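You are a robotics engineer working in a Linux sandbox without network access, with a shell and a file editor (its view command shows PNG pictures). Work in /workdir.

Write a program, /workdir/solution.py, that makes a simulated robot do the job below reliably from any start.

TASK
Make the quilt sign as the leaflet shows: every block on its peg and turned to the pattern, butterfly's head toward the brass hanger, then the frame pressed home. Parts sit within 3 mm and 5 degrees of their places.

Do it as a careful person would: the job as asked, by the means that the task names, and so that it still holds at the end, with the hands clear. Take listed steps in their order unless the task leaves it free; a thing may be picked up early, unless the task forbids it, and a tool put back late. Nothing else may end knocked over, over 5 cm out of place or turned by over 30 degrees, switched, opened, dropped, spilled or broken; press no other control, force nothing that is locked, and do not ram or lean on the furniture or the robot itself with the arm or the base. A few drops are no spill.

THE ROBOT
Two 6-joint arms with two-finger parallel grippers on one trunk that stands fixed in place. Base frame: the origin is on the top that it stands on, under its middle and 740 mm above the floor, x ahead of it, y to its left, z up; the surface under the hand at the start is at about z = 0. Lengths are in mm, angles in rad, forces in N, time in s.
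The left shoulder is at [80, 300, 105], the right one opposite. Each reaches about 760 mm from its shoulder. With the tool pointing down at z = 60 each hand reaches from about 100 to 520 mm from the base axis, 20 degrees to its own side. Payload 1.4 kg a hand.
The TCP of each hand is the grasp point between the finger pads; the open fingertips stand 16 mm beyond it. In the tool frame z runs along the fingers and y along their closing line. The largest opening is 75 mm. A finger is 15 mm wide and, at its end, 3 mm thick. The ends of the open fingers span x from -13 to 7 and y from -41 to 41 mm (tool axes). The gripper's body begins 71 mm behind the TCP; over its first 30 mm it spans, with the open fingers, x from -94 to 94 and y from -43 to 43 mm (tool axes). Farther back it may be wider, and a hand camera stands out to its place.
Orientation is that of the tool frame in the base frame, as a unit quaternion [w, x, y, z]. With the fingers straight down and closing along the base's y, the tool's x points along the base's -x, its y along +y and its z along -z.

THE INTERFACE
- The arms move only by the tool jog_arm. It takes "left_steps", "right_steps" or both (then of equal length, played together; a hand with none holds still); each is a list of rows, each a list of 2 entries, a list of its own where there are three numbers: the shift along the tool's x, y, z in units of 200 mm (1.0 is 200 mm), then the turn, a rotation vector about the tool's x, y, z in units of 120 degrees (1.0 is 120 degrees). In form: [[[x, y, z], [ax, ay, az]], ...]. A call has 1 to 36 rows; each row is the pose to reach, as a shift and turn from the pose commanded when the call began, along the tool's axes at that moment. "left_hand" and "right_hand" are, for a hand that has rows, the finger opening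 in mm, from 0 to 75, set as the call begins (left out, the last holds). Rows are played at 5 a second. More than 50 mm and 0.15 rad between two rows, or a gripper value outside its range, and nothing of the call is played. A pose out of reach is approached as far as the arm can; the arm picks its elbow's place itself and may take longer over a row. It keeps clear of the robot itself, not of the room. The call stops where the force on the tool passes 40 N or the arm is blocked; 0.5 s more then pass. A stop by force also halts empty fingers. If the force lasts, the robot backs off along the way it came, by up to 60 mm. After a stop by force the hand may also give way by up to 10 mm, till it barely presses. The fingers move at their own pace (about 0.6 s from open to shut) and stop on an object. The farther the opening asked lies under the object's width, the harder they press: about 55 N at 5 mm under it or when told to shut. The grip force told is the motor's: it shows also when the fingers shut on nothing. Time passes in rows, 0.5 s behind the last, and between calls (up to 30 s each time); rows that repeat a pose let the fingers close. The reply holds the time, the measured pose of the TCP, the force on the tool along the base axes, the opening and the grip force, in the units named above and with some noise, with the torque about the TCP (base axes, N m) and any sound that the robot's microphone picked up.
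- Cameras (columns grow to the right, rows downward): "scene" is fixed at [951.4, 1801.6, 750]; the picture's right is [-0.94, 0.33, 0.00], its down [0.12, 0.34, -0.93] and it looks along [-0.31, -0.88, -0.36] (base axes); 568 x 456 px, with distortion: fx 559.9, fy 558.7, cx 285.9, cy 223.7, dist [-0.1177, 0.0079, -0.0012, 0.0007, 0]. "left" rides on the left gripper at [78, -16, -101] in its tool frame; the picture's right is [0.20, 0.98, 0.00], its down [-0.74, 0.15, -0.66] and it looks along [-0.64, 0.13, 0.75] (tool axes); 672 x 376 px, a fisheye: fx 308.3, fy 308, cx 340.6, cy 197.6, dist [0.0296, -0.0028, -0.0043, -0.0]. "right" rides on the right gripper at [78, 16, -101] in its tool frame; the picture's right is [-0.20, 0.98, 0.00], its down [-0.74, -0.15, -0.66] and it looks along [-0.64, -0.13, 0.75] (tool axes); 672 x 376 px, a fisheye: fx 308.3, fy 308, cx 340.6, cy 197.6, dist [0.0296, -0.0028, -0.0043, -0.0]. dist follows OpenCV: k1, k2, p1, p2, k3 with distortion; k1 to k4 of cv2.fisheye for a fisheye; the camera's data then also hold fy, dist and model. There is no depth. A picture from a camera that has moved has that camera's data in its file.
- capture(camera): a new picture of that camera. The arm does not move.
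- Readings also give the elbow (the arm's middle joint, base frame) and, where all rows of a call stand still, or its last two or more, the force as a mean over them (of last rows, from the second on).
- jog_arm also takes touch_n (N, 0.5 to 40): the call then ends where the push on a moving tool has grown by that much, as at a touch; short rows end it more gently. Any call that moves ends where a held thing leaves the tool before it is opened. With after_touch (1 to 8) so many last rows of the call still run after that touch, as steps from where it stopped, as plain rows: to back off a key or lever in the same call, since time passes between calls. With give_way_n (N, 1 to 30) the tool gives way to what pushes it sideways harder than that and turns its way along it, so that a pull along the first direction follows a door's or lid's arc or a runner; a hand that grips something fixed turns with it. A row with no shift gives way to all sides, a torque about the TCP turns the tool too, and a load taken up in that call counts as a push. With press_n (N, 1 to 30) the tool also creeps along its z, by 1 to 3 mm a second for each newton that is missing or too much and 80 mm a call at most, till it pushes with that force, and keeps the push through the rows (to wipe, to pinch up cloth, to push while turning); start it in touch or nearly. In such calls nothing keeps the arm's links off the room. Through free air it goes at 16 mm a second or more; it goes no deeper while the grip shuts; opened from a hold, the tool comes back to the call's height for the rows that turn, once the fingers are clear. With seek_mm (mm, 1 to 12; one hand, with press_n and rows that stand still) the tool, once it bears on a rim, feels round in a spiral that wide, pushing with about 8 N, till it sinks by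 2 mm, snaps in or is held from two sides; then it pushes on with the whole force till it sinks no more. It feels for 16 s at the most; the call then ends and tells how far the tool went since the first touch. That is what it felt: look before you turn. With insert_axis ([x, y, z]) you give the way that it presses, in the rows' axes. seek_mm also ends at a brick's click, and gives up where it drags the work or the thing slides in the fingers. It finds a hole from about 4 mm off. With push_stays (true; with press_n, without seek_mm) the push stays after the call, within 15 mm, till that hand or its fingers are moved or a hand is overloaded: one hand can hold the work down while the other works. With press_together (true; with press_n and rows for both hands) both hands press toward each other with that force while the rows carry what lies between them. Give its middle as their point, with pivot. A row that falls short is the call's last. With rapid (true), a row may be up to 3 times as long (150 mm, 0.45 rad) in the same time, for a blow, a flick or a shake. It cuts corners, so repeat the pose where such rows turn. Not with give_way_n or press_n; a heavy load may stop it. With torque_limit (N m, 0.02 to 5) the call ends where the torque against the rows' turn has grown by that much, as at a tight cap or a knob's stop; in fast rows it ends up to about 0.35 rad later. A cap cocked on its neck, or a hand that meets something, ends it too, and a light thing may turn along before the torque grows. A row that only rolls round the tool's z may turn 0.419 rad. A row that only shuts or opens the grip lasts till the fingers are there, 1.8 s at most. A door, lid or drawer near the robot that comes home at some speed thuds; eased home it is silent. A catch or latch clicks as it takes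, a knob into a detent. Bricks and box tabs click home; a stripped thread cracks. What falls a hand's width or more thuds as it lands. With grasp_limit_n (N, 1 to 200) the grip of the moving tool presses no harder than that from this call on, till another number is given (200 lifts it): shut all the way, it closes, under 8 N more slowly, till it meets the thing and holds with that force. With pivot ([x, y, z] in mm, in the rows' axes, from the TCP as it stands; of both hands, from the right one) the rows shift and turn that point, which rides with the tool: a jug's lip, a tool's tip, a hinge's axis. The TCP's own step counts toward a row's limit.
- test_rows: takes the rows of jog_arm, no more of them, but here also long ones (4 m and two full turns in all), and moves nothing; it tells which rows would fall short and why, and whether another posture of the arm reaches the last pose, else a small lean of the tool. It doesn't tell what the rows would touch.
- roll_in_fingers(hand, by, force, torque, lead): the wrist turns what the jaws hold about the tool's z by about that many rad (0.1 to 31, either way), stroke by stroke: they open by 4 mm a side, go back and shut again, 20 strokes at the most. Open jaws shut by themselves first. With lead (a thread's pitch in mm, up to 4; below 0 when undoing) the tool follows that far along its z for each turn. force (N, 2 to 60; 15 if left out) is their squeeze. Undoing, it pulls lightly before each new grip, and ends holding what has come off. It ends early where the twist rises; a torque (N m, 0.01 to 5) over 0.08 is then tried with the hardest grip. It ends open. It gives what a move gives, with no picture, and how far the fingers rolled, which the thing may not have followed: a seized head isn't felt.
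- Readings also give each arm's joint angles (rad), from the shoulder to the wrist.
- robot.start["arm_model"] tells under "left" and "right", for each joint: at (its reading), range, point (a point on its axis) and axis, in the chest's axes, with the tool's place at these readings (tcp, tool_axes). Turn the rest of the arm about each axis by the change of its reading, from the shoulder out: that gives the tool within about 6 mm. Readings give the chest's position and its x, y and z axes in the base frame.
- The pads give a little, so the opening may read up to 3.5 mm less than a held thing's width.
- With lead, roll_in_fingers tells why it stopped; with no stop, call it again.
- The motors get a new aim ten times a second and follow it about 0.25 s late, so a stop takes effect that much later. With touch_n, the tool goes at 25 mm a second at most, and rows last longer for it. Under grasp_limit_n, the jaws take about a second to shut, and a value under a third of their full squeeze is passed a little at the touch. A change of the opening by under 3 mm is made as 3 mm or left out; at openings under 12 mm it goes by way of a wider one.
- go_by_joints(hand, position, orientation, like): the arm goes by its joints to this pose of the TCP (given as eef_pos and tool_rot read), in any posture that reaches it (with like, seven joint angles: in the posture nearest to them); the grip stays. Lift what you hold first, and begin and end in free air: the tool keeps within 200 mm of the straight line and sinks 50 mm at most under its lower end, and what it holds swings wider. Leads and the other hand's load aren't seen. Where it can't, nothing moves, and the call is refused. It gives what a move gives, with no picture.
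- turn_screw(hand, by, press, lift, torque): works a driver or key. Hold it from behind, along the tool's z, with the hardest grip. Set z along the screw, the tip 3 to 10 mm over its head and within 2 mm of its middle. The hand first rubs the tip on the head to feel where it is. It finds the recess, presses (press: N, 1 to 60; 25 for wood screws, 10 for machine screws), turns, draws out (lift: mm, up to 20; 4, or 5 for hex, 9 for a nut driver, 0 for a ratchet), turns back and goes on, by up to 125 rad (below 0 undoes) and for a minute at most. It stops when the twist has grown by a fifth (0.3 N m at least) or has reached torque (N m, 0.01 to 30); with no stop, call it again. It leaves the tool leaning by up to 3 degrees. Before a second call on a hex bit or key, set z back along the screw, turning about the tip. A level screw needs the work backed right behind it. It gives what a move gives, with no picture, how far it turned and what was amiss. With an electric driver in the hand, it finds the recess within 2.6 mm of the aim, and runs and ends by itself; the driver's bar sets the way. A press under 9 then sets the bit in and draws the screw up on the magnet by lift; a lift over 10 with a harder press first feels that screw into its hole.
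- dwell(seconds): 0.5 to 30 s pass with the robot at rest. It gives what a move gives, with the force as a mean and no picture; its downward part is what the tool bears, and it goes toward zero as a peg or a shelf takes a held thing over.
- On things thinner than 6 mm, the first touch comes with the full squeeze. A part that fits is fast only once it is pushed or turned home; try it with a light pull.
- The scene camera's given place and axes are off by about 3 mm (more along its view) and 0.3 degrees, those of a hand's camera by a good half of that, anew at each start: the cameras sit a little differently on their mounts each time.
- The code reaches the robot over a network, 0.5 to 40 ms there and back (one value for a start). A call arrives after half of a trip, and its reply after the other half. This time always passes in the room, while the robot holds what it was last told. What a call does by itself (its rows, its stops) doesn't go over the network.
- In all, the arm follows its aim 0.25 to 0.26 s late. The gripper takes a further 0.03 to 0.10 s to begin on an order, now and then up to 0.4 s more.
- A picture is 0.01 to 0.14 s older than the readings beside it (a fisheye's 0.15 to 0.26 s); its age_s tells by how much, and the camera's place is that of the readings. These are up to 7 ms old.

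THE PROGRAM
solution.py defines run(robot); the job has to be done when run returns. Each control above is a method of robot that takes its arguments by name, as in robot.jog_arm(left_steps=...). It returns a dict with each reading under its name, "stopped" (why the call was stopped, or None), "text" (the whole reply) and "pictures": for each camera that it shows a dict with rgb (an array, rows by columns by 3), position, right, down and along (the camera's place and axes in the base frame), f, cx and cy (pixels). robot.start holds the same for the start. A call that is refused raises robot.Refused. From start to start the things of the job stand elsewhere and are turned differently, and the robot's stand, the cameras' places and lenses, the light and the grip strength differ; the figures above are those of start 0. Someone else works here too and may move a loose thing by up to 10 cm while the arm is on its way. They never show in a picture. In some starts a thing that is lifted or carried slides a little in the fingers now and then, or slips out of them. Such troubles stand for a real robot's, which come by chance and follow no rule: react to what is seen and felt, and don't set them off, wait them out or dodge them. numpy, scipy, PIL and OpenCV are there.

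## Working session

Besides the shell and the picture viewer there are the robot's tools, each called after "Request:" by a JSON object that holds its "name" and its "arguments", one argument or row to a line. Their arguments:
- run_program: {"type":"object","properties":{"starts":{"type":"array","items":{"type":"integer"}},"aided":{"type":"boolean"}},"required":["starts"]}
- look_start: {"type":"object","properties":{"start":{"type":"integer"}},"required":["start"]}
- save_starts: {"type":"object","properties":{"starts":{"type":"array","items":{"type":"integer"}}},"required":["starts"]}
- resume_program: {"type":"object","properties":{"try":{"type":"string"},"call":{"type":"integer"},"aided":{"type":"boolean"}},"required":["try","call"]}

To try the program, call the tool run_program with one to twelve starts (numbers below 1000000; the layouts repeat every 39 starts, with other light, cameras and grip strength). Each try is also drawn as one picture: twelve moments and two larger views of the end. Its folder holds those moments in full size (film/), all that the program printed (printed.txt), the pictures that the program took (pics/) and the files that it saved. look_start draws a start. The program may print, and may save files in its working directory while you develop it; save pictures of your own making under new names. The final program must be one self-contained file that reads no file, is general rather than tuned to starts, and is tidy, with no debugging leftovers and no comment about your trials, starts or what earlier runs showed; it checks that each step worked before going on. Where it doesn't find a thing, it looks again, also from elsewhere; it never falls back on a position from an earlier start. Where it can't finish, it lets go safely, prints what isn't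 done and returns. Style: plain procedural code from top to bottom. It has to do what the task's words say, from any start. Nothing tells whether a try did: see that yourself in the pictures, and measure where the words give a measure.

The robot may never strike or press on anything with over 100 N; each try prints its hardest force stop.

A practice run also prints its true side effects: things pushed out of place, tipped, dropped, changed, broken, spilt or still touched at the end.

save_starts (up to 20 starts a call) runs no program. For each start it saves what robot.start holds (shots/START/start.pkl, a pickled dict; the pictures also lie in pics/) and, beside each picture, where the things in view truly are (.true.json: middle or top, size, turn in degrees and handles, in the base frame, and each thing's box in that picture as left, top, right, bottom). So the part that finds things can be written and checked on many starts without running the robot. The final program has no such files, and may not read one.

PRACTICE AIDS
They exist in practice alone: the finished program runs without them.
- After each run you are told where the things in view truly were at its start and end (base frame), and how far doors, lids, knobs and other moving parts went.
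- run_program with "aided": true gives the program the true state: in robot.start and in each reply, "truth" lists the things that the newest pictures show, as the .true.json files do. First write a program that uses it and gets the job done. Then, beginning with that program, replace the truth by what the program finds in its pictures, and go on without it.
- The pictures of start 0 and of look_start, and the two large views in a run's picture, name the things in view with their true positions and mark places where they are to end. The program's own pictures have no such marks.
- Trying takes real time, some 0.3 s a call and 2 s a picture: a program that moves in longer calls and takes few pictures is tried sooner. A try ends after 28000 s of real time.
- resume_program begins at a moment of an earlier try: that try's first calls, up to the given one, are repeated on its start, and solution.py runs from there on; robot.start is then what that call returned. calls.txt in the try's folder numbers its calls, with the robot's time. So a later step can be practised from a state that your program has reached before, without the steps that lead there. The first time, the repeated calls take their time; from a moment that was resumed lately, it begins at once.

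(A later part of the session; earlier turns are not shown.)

```bash
cd /workdir && cat src/g_work.py src/h_frame.py src/z_run.py
```

```text
# ---------------------------------------------------------------- taking and setting down

HELD_GAP = {"block": (42, 52), "frame": (14, 25)}
GRIP_SLACK = {"block": np.array([2.5, 1.6]), "frame": np.array([4.0, 3.0])}


def lose_hold(job):
    """The held thing counts as missing from now on, till a picture shows where it has come to lie."""
    held, job["held"] = job["held"], None
    if held:
        mark_missing(job, held["kind"], tool_now(job, held["hand"]) @ inverse(held["grip"]), held["moves"])


def still_held(job):
    if job["held"]:
        low, high = HELD_GAP[sort_of(job["held"]["kind"])]
        if not low < gap_now(job, job["held"]["hand"]) < high:
            note("LOST", job["held"]["kind"])  #D
            lose_hold(job)
    return job["held"] is not None


def let_go(job, hand, gap):
    """Opens the fingers, lifts the hand clear and looks at what it left."""
    set_fingers(job, hand, gap)
    lose_hold(job)
    rise(job, hand, 65)
    return look(job, hand)


def stayed(thing, planned, within):
    return thing["seen"] and apart(thing["pose"], planned) < within and abs(yaw_of(inverse(planned) @ thing["pose"])) < 10 * DEG


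def reach_round(job, hand, thing, grip):
    """Brings the open fingers down on both sides of the thing. Tells whether they stand right to take it."""
    sort, planned = sort_of(thing["kind"]), thing["pose"]
    target, slack = planned @ grip, GRIP_SLACK[sort]
    if not settle(job, hand, flat(0, 0, GRIP_DEPTH[sort] + 15) @ target, 3.5, 7):
        return False
    for leeway in (1, 1.2, 1.6, 1.6):
        if not settle(job, hand, target, *slack):
            return False
        look(job, hand)
        if not stayed(thing, planned, 7):
            return False
        target = thing["measured"] @ grip
        note("  pregrasp", tips_miss(job, hand, target), thing["measured"][:3, 3])  #D
        if (tips_miss(job, hand, target) < leeway * slack).all():
            return True
    return False


def pick_up(job, plan):
    """Takes the thing with the planned grip and lifts it. Tells whether it is in the hand."""
    thing, hand, grip = plan["thing"], plan["hand"], plan["grip"]
    kind, sort, planned = thing["kind"], sort_of(thing["kind"]), thing["pose"]
    if sort == "block" and not plan["direct"]:
        grip = flat(0, 0, -3) @ grip
    use_hand(job, hand)
    travel(job, hand, raised(job, hand, planned @ grip, 58), OPENING[sort])
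    look(job, hand)
    if stayed(thing, planned, 25):
        if reach_round(job, hand, thing, grip):
            job["held"] = {"kind": kind, "hand": hand, "grip": grip, "moves": thing["moves"]}
            forget(job, thing)
            set_fingers(job, hand, 0)
            if still_held(job) and rise(job, hand, 28 + DROOP[sort]) and still_held(job):
                look(job, hand)
                if job["held"]["seen"]:
                    return True
                move(job, hand, thing["measured"] @ grip)
        let_go(job, hand, OPENING[sort])
    if not thing["seen"] or stayed(thing, planned, 7):
        job["failed"].append(planned @ grip)
    if not thing["seen"]:
        forget(job, thing)
        if not all_known(job, kind):
            mark_missing(job, kind, planned, thing["moves"])
    return False


def free_spot(job, wanted):
    """The pose nearest to the wanted one at which the held thing can be set down as it is held, or None."""
    held = job["held"]
    spots, narrow = table_spots(job, held)
    if not len(spots):
        return None
    cost = pose_cost(job, held["hand"], spots @ held["grip"], ground(job), OPENING[sort_of(held["kind"])]) + narrow
    cost += np.linalg.norm(spots[:, :2, 3] - wanted[:2, 3], axis=1) / 40 + abs(spots - wanted)[:, :2, :2].max((1, 2))
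    return spots[cost.argmin()] if np.isfinite(cost.min()) else None


def set_down(job, spot):
    """Sets the held thing down on the table at or near this pose."""
    held, spot = job["held"], levelled(spot)
    hand, sort = held["hand"], sort_of(held["kind"])
    held["moves"] += 1
    for attempt in range(4):
        chosen = free_spot(job, spot)
        if attempt and arrived and (chosen is None or apart(chosen, spot) < 30):
            break
        spot = spot if chosen is None else chosen
        arrived = travel(job, hand, raised(job, hand, spot @ held["grip"], 26 + DROOP[sort]))
        if not still_held(job):
            break
        look(job, hand)
    if still_held(job) and settle(job, hand, flat(0, 0, 6 + DROOP[sort] / 2) @ spot @ held["grip"], 5, 4) and still_held(job):
        move(job, hand, flat(0, 0, -2) @ spot @ held["grip"], 4, shake=True)
    let_go(job, hand, OPENING[sort])


def put_back(job, plan):
    """Ends an attempt that went wrong, with the thing back on the table if it is still in the hand."""
    if still_held(job) and rise(job, plan["hand"], 20 + DROOP[sort_of(job["held"]["kind"])]) and still_held(job):
        set_down(job, plan["thing"]["pose"])
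    else:
        let_go(job, plan["hand"], OPENING[sort_of(plan["thing"]["kind"])])


def fetch(job, kind, seats):
    """Gets a thing of this kind into a hand, held so that it can go to one of these seats. Gives the plan, or None."""
    for _ in range(12):
        things = find_things(job, kind)
        plan = plan_move(job, things, board_pose(job["calibration"]) @ seats) if things else None
        if plan is None:
            return None
        note("PLAN", kind, plan["hand"], plan["direct"], round(plan["cost"], 1), plan["thing"]["pose"][:2, 3], plan["goal"][:2, 3], np.degrees(np.arccos(-plan["grip"][2, 2])), plan["thing"]["askew"])  #D
        if pick_up(job, plan):
            if plan["direct"]:
                return plan
            set_down(job, plan["goal"])
    return None


def lying_at(job, kind, seat, turns):
    """Whether a thing of this kind was found lying on this seat of the board. It then counts as loose no more."""
    for thing in find_things(job, kind):
        T = inverse(board_pose(job["calibration"]) @ seat) @ thing["pose"]
        if np.hypot(*T[:2, 3]) < 5 and T[2, 3] < 7 and abs(wrap(yaw_of(T), 2 * np.pi / turns)) < 6 * DEG:
            forget(job, thing)
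            return True
    return False


# ---------------------------------------------------------------- the blocks

def held_against(job, view, T):
    """The held thing's pose as seen from the place T on the board, as a shift and a turn."""
    return to_step(inverse(board_seen(job, view) @ T) @ camera_of(job, view) @ held_pose(job))


def tip_depth(grip):
    """How far under the held block's top the fingertips reach."""
    return BLOCK_TOP - apply(grip, TIP + [[x, y, 0] for x in (-4, 4) for y in (-10, 10)])[:, 2].min() - 1.3


def put_on_peg(job, slot):
    """Lowers the held block onto its peg, shy of its neighbours. Tells whether it may be let go there."""
    held, seat = job["held"], slot_pose(slot)
    hand, B = held["hand"], board_pose(job["calibration"])
    beside = [np.subtract(other, slot) for other in job["placed"] if abs(np.subtract(other, slot)).sum() == 1]
    away = -np.sum(beside + [(0, 0)], 0)
    over_neighbour = any(abs((seat @ held["grip"])[:2, 1] @ way) > 0.7 for way in beside)
    place = lambda z, shy: flat(*(shy * away), z) @ seat
    if not any(travel(job, hand, raised(job, hand, B @ place(0, 2.5) @ held["grip"], 42)) or not job["held"] for _ in range(2)):
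        return False
    for _ in range(5):
        if not still_held(job) or not settle(job, hand, B @ place(28, 2.5) @ held["grip"], 3, 4.5) or not still_held(job):
            return False
        view = look(job, hand)
        B, miss = board_seen(job, view), held_against(job, view, place(0, 2.5))
        note("  above", slot, miss[:3], np.degrees(miss[3:]))  #D
        if not held["seen"] or joint_margin(joints_for(job, hand, B @ seat @ held["grip"])) < 0:
            return False
        if np.hypot(*miss[:2]) > 4 or np.linalg.norm(miss[3:]) > 2.5 * DEG:
            continue
        lowest = np.clip(tip_depth(held["grip"]) - 0.7, 1.5, 5) if over_neighbour else 1.5
        if not move(job, hand, B @ place(15, 2) @ held["grip"], 4, shake=True):
            continue
        for push in (0, 4):
            move(job, hand, B @ place(lowest - push, 0.4) @ held["grip"], 4, shake=True)
            if not still_held(job):
                return False
            miss = held_against(job, look(job, hand), seat)
            note("  lowered", slot, lowest, miss[:3], np.degrees(miss[3:]))  #D
            if miss[2] < PEG_TOP - FIELD_TOP - 2.5 and np.hypot(*miss[:2]) < 3:
                return True
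            if miss[2] > PEG_TOP - FIELD_TOP + 2 or np.hypot(*miss[:2]) > 2:
                break
    return False


def check_block(job, view, slot):
    """How far the block on this peg stands proud, or None where it isn't seen there."""
    seat = inverse(camera_of(job, view)) @ board_seen(job, view) @ slot_pose(slot)
    others = [box(seat @ inverse(slot_pose(slot)) @ T, BLOCK_HALF - 2, BLOCK_TOP - 1.5)
              for other, T in job["placed"].items() if other != slot]
    fits = [fit_thing(view, PATTERN[slot][0], seat @ flat(0, 0, z), spread(0.3, 3, 2, 1.5), (2.5, 1.2, 0.7), others)
            for z in (0, 6)]
    fit = max(fits, key=lambda f: f["share"])
    note("  check", slot, [(round(f["share"], 2), f["count"], round(f["face"], 2), mmdeg(inverse(seat) @ f["pose"])) for f in fits])  #D
    if fit["share"] < 0.6 or fit["face"] < 0.7:
        return None
    T = inverse(seat) @ fit["pose"]
    return T[2, 3] + BLOCK_HALF * lean_of(T) / 2


def press_block(job, slot):
    """Pushes a block that has stuck on its peg home with the shut fingertips."""
    x, y = (board_pose(job["calibration"]) @ slot_pose(slot))[:2, 3]
    headings, tilts = (a.ravel() for a in np.meshgrid(np.arange(0, 360, 20) * DEG, TILTS[:5]))
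    T = tool_pose(x, y, SIGN_TOP + 6, headings, tilts)
    costs = np.array([pose_cost(job, hand, T, ground(job), 0) + 4 * tilts + 2 * (hand != job["working"]) for hand in HANDS])
    h, k = np.unravel_index(costs.argmin(), costs.shape)
    hand = HANDS[h]
    use_hand(job, hand)
    note("PUSH")  #D
    if np.isfinite(costs.min()) and travel(job, hand, raised(job, hand, T[k], 30), 0) and settle(job, hand, flat(0, 0, 10) @ T[k], 4, 5):
        move(job, hand, flat(0, 0, -20) @ T[k], 5, shake=True)
    rise(job, hand, 25)
    return let_go(job, hand, OPENING["block"])


def block_sits(job, view, slot):
    """Whether the block sits home on its peg, pushed down where needed. If not, it counts as missing."""
    proud = check_block(job, view, slot)
    for limit in (2.5, 4):
        if proud is not None and proud > limit:
            proud = check_block(job, press_block(job, slot), slot)
    if proud is None or proud > 4:
        del job["placed"][slot]
        mark_missing(job, PATTERN[slot][0], board_pose(job["calibration"]) @ slot_pose(slot))
    return slot in job["placed"]


def place_block(job, slot):
    """Fetches a block of the slot's kind and seats it there. Tells whether it sits."""
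    kind, seat = PATTERN[slot][0], slot_pose(slot)
    note("SLOT", slot)  #D
    for _ in range(7):
        if lying_at(job, kind, seat, 1):
            job["placed"][slot] = seat
            view = look(job, job["working"])
        else:
            plan = fetch(job, kind, seat[None])
            if plan is None:
                return False
            if not put_on_peg(job, slot):
                put_back(job, plan)
                continue
            job["placed"][slot], job["held"] = seat, None
            view = let_go(job, plan["hand"], 57)
        if block_sits(job, view, slot):
            return True
    return False


def doubtful_slots(job):
    """The slots whose blocks no view of the whole sign shows home and turned to the pattern."""
    slots = list(job["placed"])
    for view in looks_at(job, board_pose(job["calibration"])[:2, 3], 4):
        prouds = [check_block(job, view, slot) for slot in slots]
        slots = [slot for slot, proud in zip(slots, prouds) if proud is None or proud > 3]
        if not slots:
            break
    return slots

# ---------------------------------------------------------------- the frame

def put_over_blocks(job, seat):
    """Lowers the held frame round the blocks until it is just over the board. Tells whether it may be let go there."""
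    held = job["held"]
    hand, B = held["hand"], board_pose(job["calibration"])
    if not any(travel(job, hand, raised(job, hand, B @ seat @ held["grip"], 62)) or not job["held"] for _ in range(2)):
        return False
    for _ in range(6):
        if not still_held(job) or not settle(job, hand, B @ flat(0, 0, 42) @ seat @ held["grip"], 2, 4) or not still_held(job):
            return False
        view = look(job, hand)
        B, miss = board_seen(job, view), held_against(job, view, seat)
        note("  above frame", miss[:3], np.degrees(miss[3:]))  #D
        if not held["seen"] or joint_margin(joints_for(job, hand, B @ seat @ held["grip"])) < 0:
            return False
        if np.hypot(*miss[:2]) > 2.5 or np.linalg.norm(miss[3:]) > 1.5 * DEG:
            continue
        for z in (18, 7):
            move(job, hand, B @ flat(0, 0, z) @ seat @ held["grip"], 4, shake=True)
            if not still_held(job):
                return False
        miss = held_against(job, look(job, hand), seat)
        note("  lowered frame", miss[:3], np.degrees(miss[3:]))  #D
        if miss[2] < 13 and np.hypot(*miss[:2]) < 4:
            return True
    return False


def frame_miss(job, view):
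    """The frame's pose as seen from its seat on the board, as a shift and a turn; None where it isn't seen there."""
    seat = inverse(camera_of(job, view)) @ board_seen(job, view) @ FRAME_SEAT
    blocks = [box(seat @ inverse(FRAME_SEAT), PITCH + BLOCK_HALF - 4, SIGN_TOP - 2)]
    fits = [fit_thing(view, "frame", seat @ flat(0, 0, z), spread(3, 5, 2, 2), (5, 2.5, 1.2, 0.7), blocks) for z in (1, 7)]
    fit = max(fits, key=lambda f: f["share"])
    note("  frame", round(fit["share"], 2), fit["count"], mmdeg(inverse(seat) @ fit["pose"]))  #D
    return to_step(inverse(seat) @ fit["pose"]) if fit["good"] else None


def plan_press(job):
    """A pose for each hand with its shut fingertips on the frame, opposite one another and each on its own side."""
    B, heights, best = board_pose(job["calibration"]), ground(job), (np.inf, None)
    headings, tilts = (a.ravel() for a in np.meshgrid(np.arange(0, 360, 15) * DEG, TILTS[:5]))
    for skew in range(-45, 46, 15):
        across = turn(2, skew * DEG)[:, 1]
        spot = across * FRAME_WALL / abs(across @ B[:3, :3]).max()
        total, poses = abs(skew) / 30, {}
        for hand in HANDS:
            T = tool_pose(*(B[:3, 3] + SIDE[hand] * spot + [0, 0, RIM_TOP + FRAME_TOP]), headings, tilts)
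            points = T[:, None, :3, 3] + np.einsum("kij,nj->kni", T[:, :3, :3], hand_points(hand, 0))
            room = SIDE[hand] * (points - B[:3, 3]) @ across
            cost = pose_cost(job, hand, flat(0, 0, 6) @ T, heights, 0) + np.clip(25 - room.min(1), 0, None) / 6 + 8 * tilts ** 2
            cost += np.where(joint_margin(joints_for(job, hand, flat(0, 0, -70) @ T)) > 0, 0, 10)
            total, poses[hand] = total + cost.min(), T[cost.argmin()]
        best = min(best, (total, poses), key=lambda option: option[0])
    note("PRESS", round(best[0], 1), [(apply(T, TIP), np.degrees(np.arccos(-T[2, 2]))) for T in best[1].values()])  #D
    return best[1]


def press_frame(job):
    """Pushes the frame straight down with both hands, harder step by step, until it snaps home."""
    poses, depth, push = plan_press(job), dict.fromkeys(HANDS, 0), dict.fromkeys(HANDS, 0)
    if poses is None:
        return
    hands = sorted(HANDS, key=lambda h: h != job["working"])
    for hand in hands:
        travel(job, hand, raised(job, hand, poses[hand], 30), 0)
        look(job, hand)
    tips_off = lambda hand: tips_miss(job, hand, poses[hand])[0]
    if all(settle(job, hand, flat(0, 0, 10) @ poses[hand], 2.5, 4) and tips_off(hand) < 5 for hand in hands):
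        while not job["snapped"]:
            hand = min(hands, key=lambda h: push[h] + depth[h] / 10)
            depth[hand] += 8
            if push[hand] > 28 or depth[hand] > 90 or not move(job, hand, flat(0, 0, -depth[hand]) @ poses[hand], 5):
                break
            push[hand] = force_now(job, hand)[2]
            if tips_off(hand) > 8:
                break
    for hand in hands:
        move(job, hand, flat(0, 0, 22) @ poses[hand])
    park(job, hands[1])
    rise(job, hands[0], 40, 75)


def frame_lies(job, view, proud):
    """Whether the frame lies round the blocks, at most so far over its seat."""
    miss = frame_miss(job, view)
    if miss is None:
        misses = (frame_miss(job, other) for other in looks_at(job, board_pose(job["calibration"])[:2, 3], 3))
        miss = next((m for m in misses if m is not None), None)
    return miss is not None and np.hypot(*miss[:2]) < 4 and miss[2] + FRAME_HALF * np.hypot(*miss[3:5]) / 2 < proud


def place_frame(job):
    """Fetches the frame, lays it round the blocks and presses it home. Tells whether it snapped in."""
    seats = np.array([FRAME_SEAT @ flat(0, 0, 0, k * QUARTER) for k in range(4)])
    note("SLOT", "frame")  #D
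    for _ in range(6):
        job["snapped"] = False
        if lying_at(job, "frame", FRAME_SEAT, 4):
            job["frame_on"] = True
            view = look(job, job["working"])
        else:
            plan = fetch(job, "frame", seats)
            if plan is None:
                return False
            if not put_over_blocks(job, inverse(board_pose(job["calibration"])) @ plan["goal"]):
                put_back(job, plan)
                continue
            job["frame_on"], job["held"] = True, None
            view = let_go(job, plan["hand"], 36)
        dump(job, "frame")  #D
        if frame_lies(job, view, 12):
            for _ in range(3):
                if not job["snapped"]:
                    press_frame(job)
            if frame_lies(job, look(job, job["working"]), 5) or job["snapped"]:
                return job["snapped"]
        job["frame_on"] = False
        mark_missing(job, "frame", board_pose(job["calibration"]) @ FRAME_SEAT)
    return False

# ---------------------------------------------------------------- the job

def begin(robot):
    """The program's knowledge at the start: the cameras' tints and places on the hands, and nothing of the table."""
    job = {"robot": robot, "reading": robot.start, "command": {}, "tint": {}, "mount": {}, "bias": {},
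           "calibration": np.zeros(25), "doubt": np.diag(np.r_[ARM_DOUBT, ARM_DOUBT, 100, 100, 1] ** 2),
           "heights": np.full(MAP_SHAPE, UNSEEN), "loose": [], "placed": {}, "failed": [], "knocks": 0,
           "board_found": False, "frame_on": False, "snapped": False, "held": None, "missing": None, "working": None}
    for hand in HANDS:
        picture, gap = robot.start["pictures"][hand], gap_now(job, hand)
        job["tint"][hand] = table_tint(picture["rgb"])
        view = make_view(picture, hand, gap, nominal_mount(hand), job["tint"][hand])
        job["mount"][hand] = measure_mount(view, hand, gap)[0]
    for hand in HANDS:
        go_to_joints(job, hand, raised(job, hand, tool_now(job, hand), 45))
    return job


def make_sign(job):
    """Works through the leaflet's steps. Gives what could not be done, or None."""
    survey(job)
    dump(job, "survey")  #D
    if not search(job, lambda: job["board_found"]):
        return "the board and its hanger were not found, so nothing was put together"
    for slot, (kind, _) in PATTERN.items():
        if not place_block(job, slot):
            return f"the {kind} block of row {2 - slot[1]}, column {2 + slot[0]} and all steps after it"
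    note("SLOT", "all")  #D
    for slot in doubtful_slots(job):
        note("DOUBT", slot)  #D
        view = next(looks_at(job, (board_pose(job["calibration"]) @ slot_pose(slot))[:2, 3], 1), None) or look(job, job["working"])
        if not block_sits(job, view, slot) and not place_block(job, slot):
            return f"the block of row {2 - slot[1]}, column {2 + slot[0]} is not home, and the frame is not on"
    dump(job, "blocks")  #D
    if not place_frame(job):
        return "the frame was not heard to snap home" if job["frame_on"] else "the frame is not on the sign"
    return None


def run(robot):
    robot = _Log(robot)  #D
    _ROBOT.append(robot)  #D
    job = begin(robot)
    undone = make_sign(job)
    park(job, job["working"])
    print("Not done: " + undone + "." if undone else "The quilt sign is made.")
```

```bash
cd /workdir && cat dev/logwrap.py dev/debug.py dev/dig.py dev/lib.py dev/sag.py dev/t_pg.py dev/t_bd.py dev/x2.py dev/x4.py dev/util.py; ls runs; du -sh runs; df -h /workdir
```

```text
import pickle as _pk, time as _tm
class _Log:
    def __init__(self, robot):
        self._r = robot; self.start = robot.start; self.Refused = robot.Refused; self._n = 0
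        self._f = open('log.pkl', 'wb'); self._put('start', {}, robot.start)
    def _put(self, name, kw, r):
        _pk.dump((self._n, name, kw, r), self._f); self._f.flush(); self._n += 1
    def note(self, name, data):
        _pk.dump((self._n - 1, 'note:' + name, {}, data), self._f); self._f.flush()
    def __getattr__(self, name):
        fn = getattr(self._r, name)
        def call(**kw):
            r = fn(**kw); self._put(name, kw, r); return r
        return call

np.set_printoptions(precision=1,suppress=True,linewidth=250)
_ROBOT=[]
_F=open('notes.txt','w')
def note(*a):
    import re
    print(_ROBOT[0]._n-1 if _ROBOT else '',re.sub(r'np\.float\d+|array|(?<=[ \[]) +','',' '.join(str(x) for x in a)),file=_F,flush=True)
def mmdeg(T):
    e=to_step(T); return np.r_[e[:3],np.degrees(e[3:])]
def report(job,h,tag,T):
    r=job['reading']; N=tool_now(job,h)
    note(tag,h[0],'t',r['clock'],'tip',apply(N,TIP),'err',apply(N,TIP)-apply(T,TIP),round(np.degrees(np.linalg.norm(to_step(inverse(T)@N)[3:])),1),'F',r[h+'_ft_force'],'gap',r[h+'_finger_gap'],('STOP '+r['stopped']) if r['stopped'] else '',[l[:170] for l in r['text'].split('\n') if l and not l.startswith(('clock','left_','right_','chest','right joints','left joints'))] or '')
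def dump(job,name):
    _pk.dump({k:v for k,v in job.items() if k!='robot'},open(name+'.pkl','wb'))
    note('DUMP',name,[(t['kind'],t['pose'][:2,3]) for t in job['loose']])
def snap(job):
    d={k:v for k,v in job.items() if k not in ('robot','heights','reading')}
    d['reading']={k:v for k,v in job['reading'].items() if k not in ('pictures','truth')}
    _ROBOT[0].note('job',d)
import sys,re,glob
for d in sys.argv[1:]:
  for dd in sorted(glob.glob('/workdir/runs/'+d+'*')):
    print('==',dd.split('/')[-1]); line=''; last=None
    for l in open(dd+'/notes.txt'):
        w=l.split(); n=w[0]; tag=w[1]
        if tag=='SLOT': print(line); line=f"{n} {''.join(w[2:])}"
        elif tag=='PLAN':
            m=re.match(r'\d+ PLAN (\w+) (\w+) (\w+) (\S+) \[(.*?)\] \[(.*?)\] (\S+) (\w+)',l)
            line+=f" |{n} {m[1][:2]} {m[2][0]}{float(m[7]):.0f}{'' if m[3]=='True' else '>'}{'~' if m[8]=='True' else ''} c{float(m[4]):.0f} {','.join(str(round(float(x))) for x in m[5].split())}: "
        elif tag=='pregrasp': line+='p'
        elif tag=='grip': line+='' if ' True ' in l else f' GRIP?{n} '
        elif tag=='above': line+='a'
        elif tag=='lowered': line+='L'+str(round(float(re.findall(r'\[(.*?)\]',l)[0].split()[2])))
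        elif tag=='check': line+='k'
        elif tag=='fingers': line+=' f'+str(round(float(re.search(r'gap (\S+)',l)[1])))+' '
        elif tag=='frame': line+=' fr'+w[2]
        elif tag=='MISSING': line+=f" M{n}{'-' if l.strip().endswith('[]') else '+'}"
        elif tag=='SEARCH': line+='s'
        elif tag.isupper() and tag!='DUMP': line+=f' {tag}@{n}'
        if 'STOP' in l: line+=f' STOP{n}'
        if 'heard' in l: line+=' '+re.search(r'heard: ([^\']*)',l)[1][:12]+f'@{n}'
        if 'out of reach' in l: line+=f' SHORT{n}'
    print(line)
import glob,sys
from util import *
for _f in sorted(glob.glob('/workdir/src/*.py')): exec(compile(open(_f).read(),_f,'exec'))
def campose(pic):
    return pose(Rotation.from_matrix(np.array([pic['right'],pic['down'],pic['along']]).T).as_matrix(),pic['position'])
def draw(view,items,k=2,mask=True):
    im=cv2.resize(view['image'].astype(np.uint8)[...,::-1],None,fx=k,fy=k,interpolation=cv2.INTER_CUBIC)
    if mask:
        c,_=cv2.findContours(cv2.resize(view['clear'].astype(np.uint8),None,fx=k,fy=k,interpolation=0),cv2.RETR_LIST,cv2.CHAIN_APPROX_NONE); cv2.drawContours(im,c,-1,(255,128,0),1)
    for it in items:
        T,model=it[:2]; e=model(inverse(T)[:3,3])
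        if len(it)>2: e=unhidden(e,inverse(T)[:3,3],[(inverse(T)@B,h) for B,h in it[2]])
        if not len(e): continue
        ins,found,px,n=find_edges(view,moved_edges(T,e),0.6,mask)
        pr=project(view,apply(T,e[:,:3])); ok=found&(np.linalg.norm(pr-px,axis=1)<0.9)
        for p,a,b in zip(pr,ins,ok):
            if a: cv2.circle(im,(int((p[0]+.5)*k),int((p[1]+.5)*k)),1,(0,255,0) if b else (255,0,255),-1)
    return im
note=report=snap=dump=lambda *a:None
def mmdeg(T):
    e=to_step(T); return np.r_[e[:3],np.degrees(e[3:])]
class Fake:
    def __init__(s,r): s.r=r
    def capture(s,camera): return s.r
def jobs(d):
    """call number -> job as it stood when that picture was taken"""
    L=load(d); R={n:r for n,name,kw,r in L if name=='capture'}; out={}
    for n,name,kw,r in L:
        if name=='note:job':
            r['robot']=Fake(R[n]); r['hand']=list(R[n]['pictures'])[0]; r['truth']=R[n].get('truth'); r['heights']=np.zeros(MAP_SHAPE,int); out[n]=r
    return out
from lib import *
import os
def rows(d):
    """commanded and measured joints at the end of each jog; replays the commands"""
    L=load(d); cmd={}; out=[]; held=None; prev={}
    for n,name,kw,r in L:
        if name=='go_by_joints':
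            h=kw['hand']; cmd[h]=np.delete(kw['like'],2) if not r['stopped'] else np.delete(r[h+'_joint angles'],2)
        elif name=='jog_arm':
            h='left' if 'left_steps' in kw else 'right'
            T0=forward(h,cmd[h]); Q=np.array([backward(h,T0@from_step(np.r_[np.array(s[0])*200,np.array(s[1])*120*DEG])) for s in kw[h+'_steps']])
            q=np.delete(r[h+'_joint angles'],2); g=r[h+'_finger_gap']; ff=r[h+'_finger_force']
            load_=0 if ff<20 else (2 if 14<g<26 else 1 if 42<g<52 else 0)
            shake=len(Q)>=14 and np.allclose(Q[-14:]-Q[-1],DITHER,atol=2e-3)
            if r['stopped']: cmd[h]=q
            else:
                cmd[h]=Q[-1]
                out.append(dict(n=n,h=h,cmd=Q[-1],q=q,load=load_,shake=shake,F=r[h+'_ft_force'],Q=Q,q0=prev.get(h,q),gap=g))
            prev[h]=q
    return out
if __name__=='__main__':
    D={d:rows('/workdir/runs/'+d) for d in ('013_start0','013_start1','013_start4','013_start7')}
    pickle.dump(D,open('/tmp/sag.pkl','wb'))
    for d,R in D.items():
        for h in HANDS:
            for ld in (0,1,2):
                S=[r for r in R if r['h']==h and r['shake'] and r['load']==ld and apply(forward(h,r['q']),TIP)[2]>(10,55,65)[ld]]
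                if len(S)<5: continue
                E=np.array([r['q']-r['cmd'] for r in S])*1000
                print(d,h,ld,len(S),'mean',E.mean(0).round(1),'sd',E.std(0).round(1))
from lib import *
ims=[];lab=[]
for a in sys.argv[1:]:
    d,ns=a.split(':'); J=jobs('/workdir/runs/'+d)
    for n in map(int,ns.split(',')):
        job=J[n]; h=job['hand']; held=job['held'] and dict(job['held']); v=take_view(job,h); cam=camera_of(job,v)
        if held: k=held['kind']; guess=inverse(held['grip']@job['mount'][h]); prior=spread(3,3,4,4); reach=(4,2.5,1.2,0.7)
        else:
            tip=flat(*apply(tool_now(job,h),TIP)); t=min(job['loose'],key=lambda t:apart(t['pose'],tip)-(80 if t['kind']=='frame' else 0)); k=t['kind']; guess=inverse(cam)@t['pose']; prior=spread(8,1,0.5,4); reach=(8,5,2.5,1.2,0.7)
        f=fit_thing(v,k,guess,prior,reach)
        print(d,n,k,round(f['share'],2),f['count'],f.get('face'),mmdeg(inverse(guess)@f['pose']),[(g['kind'],round(g['range'])) for g in v['fits']])
        ims.append(draw(v,[(f['pose'],frame_edges if k=='frame' else lambda e:block_edges(k,e))],2)); lab.append(f'{d[4:]}:{n}')
mont(ims,2,'/workdir/v/a.png',0.75,lab)
from lib import *
ims=[];lab=[]
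for a in sys.argv[1:]:
    d,ns=a.split(':'); J=jobs('/workdir/runs/'+d)
    for n in map(int,ns.split(',')):
        job=J[n]; h=job['hand']; v=make_view(job['robot'].r['pictures'][h],h,gap_now(job,h),job['mount'][h],job['tint'][h]); v.update(hand=h,joints=joints_now(job,h)); cam=camera_of(job,v)
        guess=inverse(cam)@board_pose(job['calibration']); model=lambda eye:board_edges(job['placed'],eye)
        f=fit_model(v,model,guess,spread(5,4,1.5,2),(6,4,2.5,1.2,0.7)); g=find_board(v,cam,spread(20,15,4,10))
        print(d,n,round(f['share'],2),f['count'],mmdeg(inverse(guess)@f['pose']),g and (round(g['share'],2),g['count'],round(g['match'],2),mmdeg(inverse(guess)@same_turn(g,guess)['pose'])))
        ims.append(draw(v,[(guess,model)],2,False)); lab.append(f'{d[4:]}:{n}')
mont(ims,2,'/workdir/v/a.png',0.7,lab)

def resume(robot,path):
    robot=_Log(robot); _ROBOT.append(robot)
    job=_pk.load(open(path,'rb')); job['robot']=robot; job['reading']=robot.start
    return job
def tru(job,tag,names=('frame','board')):
    note('TRUTH',tag,[(t['name'],t['centre'],t['yaw'],{k:v for k,v in t.items() if k not in ('name','centre','yaw','size','box')}) for t in job['reading'].get('truth',[]) if any(n in t['name'] for n in names)])
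def run(robot):
    job=resume(robot,'/workdir/runs/009_start0/blocks.pkl')
    print(place_frame(job)); dump(job,'frame'); tru(job,'end')

def run(robot):
    robot=_Log(robot); _ROBOT.append(robot)
    job=begin(robot); survey(job); hand='right'
    A=DITHER
    seq=lambda v,s:np.outer(np.repeat(v,2),np.array([0.015,0.02*s,-0.02*s,0.025,0.025,0.025]))
    fine=[1,-0.88,0.76,-0.64,0.52,-0.4,0.28,-0.15,0]
    V={'A':A,'B':seq([1,-.8,.6,-.45,.3,-.15,0],1.6),'C':seq(fine,1.6),'D':seq(fine,1.6)*[1,1,-1,-1,1,1],'E':seq(fine,2.0)}
    H=ground(job); rng=np.random.default_rng(0)
    for r in (520,480,400):
        best=None
        for az in np.arange(-60,50,5)*DEG:
            T=tool_pose(60+r*np.cos(az),-300+r*np.sin(az),70,az,15*DEG)
            c=crowding(H,T,hand_points(hand,75),25)+abs(az)*0.01
            if best is None or c<best[0]: best=(c,T)
        T=best[1]; q=raised(job,hand,T,0); note('POSE',r,best[0],q*100); travel(job,hand,q)
        for name,Dq in V.items():
            E=[]
            for k in range(5):
                off=raised(job,hand,T,30,20) if k%2==0 else q+rng.choice([-1,1],6)*0.025
                follow(job,hand,np.vstack([in_rows(hand,[job['command'][hand],off],12,0.1),[off]]))
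                lead=JOINT_LAG*np.clip((q-joints_now(job,hand))/0.02,-1,1)
                follow(job,hand,np.vstack([in_rows(hand,level_way(hand,job['command'][hand],q),12,0.1)+lead,q+Dq]))
                E.append(np.r_[1000*(joints_now(job,hand)-q),(tool_now(job,hand)-true_tool(hand,q,job['calibration']))[2,3]])
            E=np.array(E); note('RES',r,name,E.mean(0),E.std(0),E[:,6])
import pickle,numpy as np,cv2,sys
sys.path.insert(0,'/workdir')
from mont import mont
from scipy.spatial.transform import Rotation as Rot
np.set_printoptions(precision=2,suppress=True,linewidth=200)
def load(run):
    import glob
    d=glob.glob(f'/workdir/runs/{run:03d}_*')[0] if isinstance(run,int) else run
    out=[]
    with open(d+'/log.pkl','rb') as f:
        while True:
            try: out.append(pickle.load(f))
            except (EOFError,pickle.UnpicklingError): break
    return out
def shot(s): return pickle.load(open(f'/workdir/shots/{s}/start.pkl','rb'))
def pics(d,ns):
    L={n:r for n,name,kw,r in load(d) if name=='capture'}
    return [list(L[n]['pictures'].values())[0]['rgb'][...,::-1] for n in ns]
003_start32
004_start0
005_start0
006_start0
006_start12
006_start13
006_start39
006_start6
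007_start0
008_start0
009_start0
010_start0
011_start0
012_start0
013_start0
013_start1
013_start4
013_start7
014_start0
015_start0
016_start14
016_start16
016_start17
016_start18
016_start2
016_start8
2.0G	runs
Filesystem      Size  Used Avail Use% Mounted on
/dev/vda        252G  3.7G   78G   5% /
```

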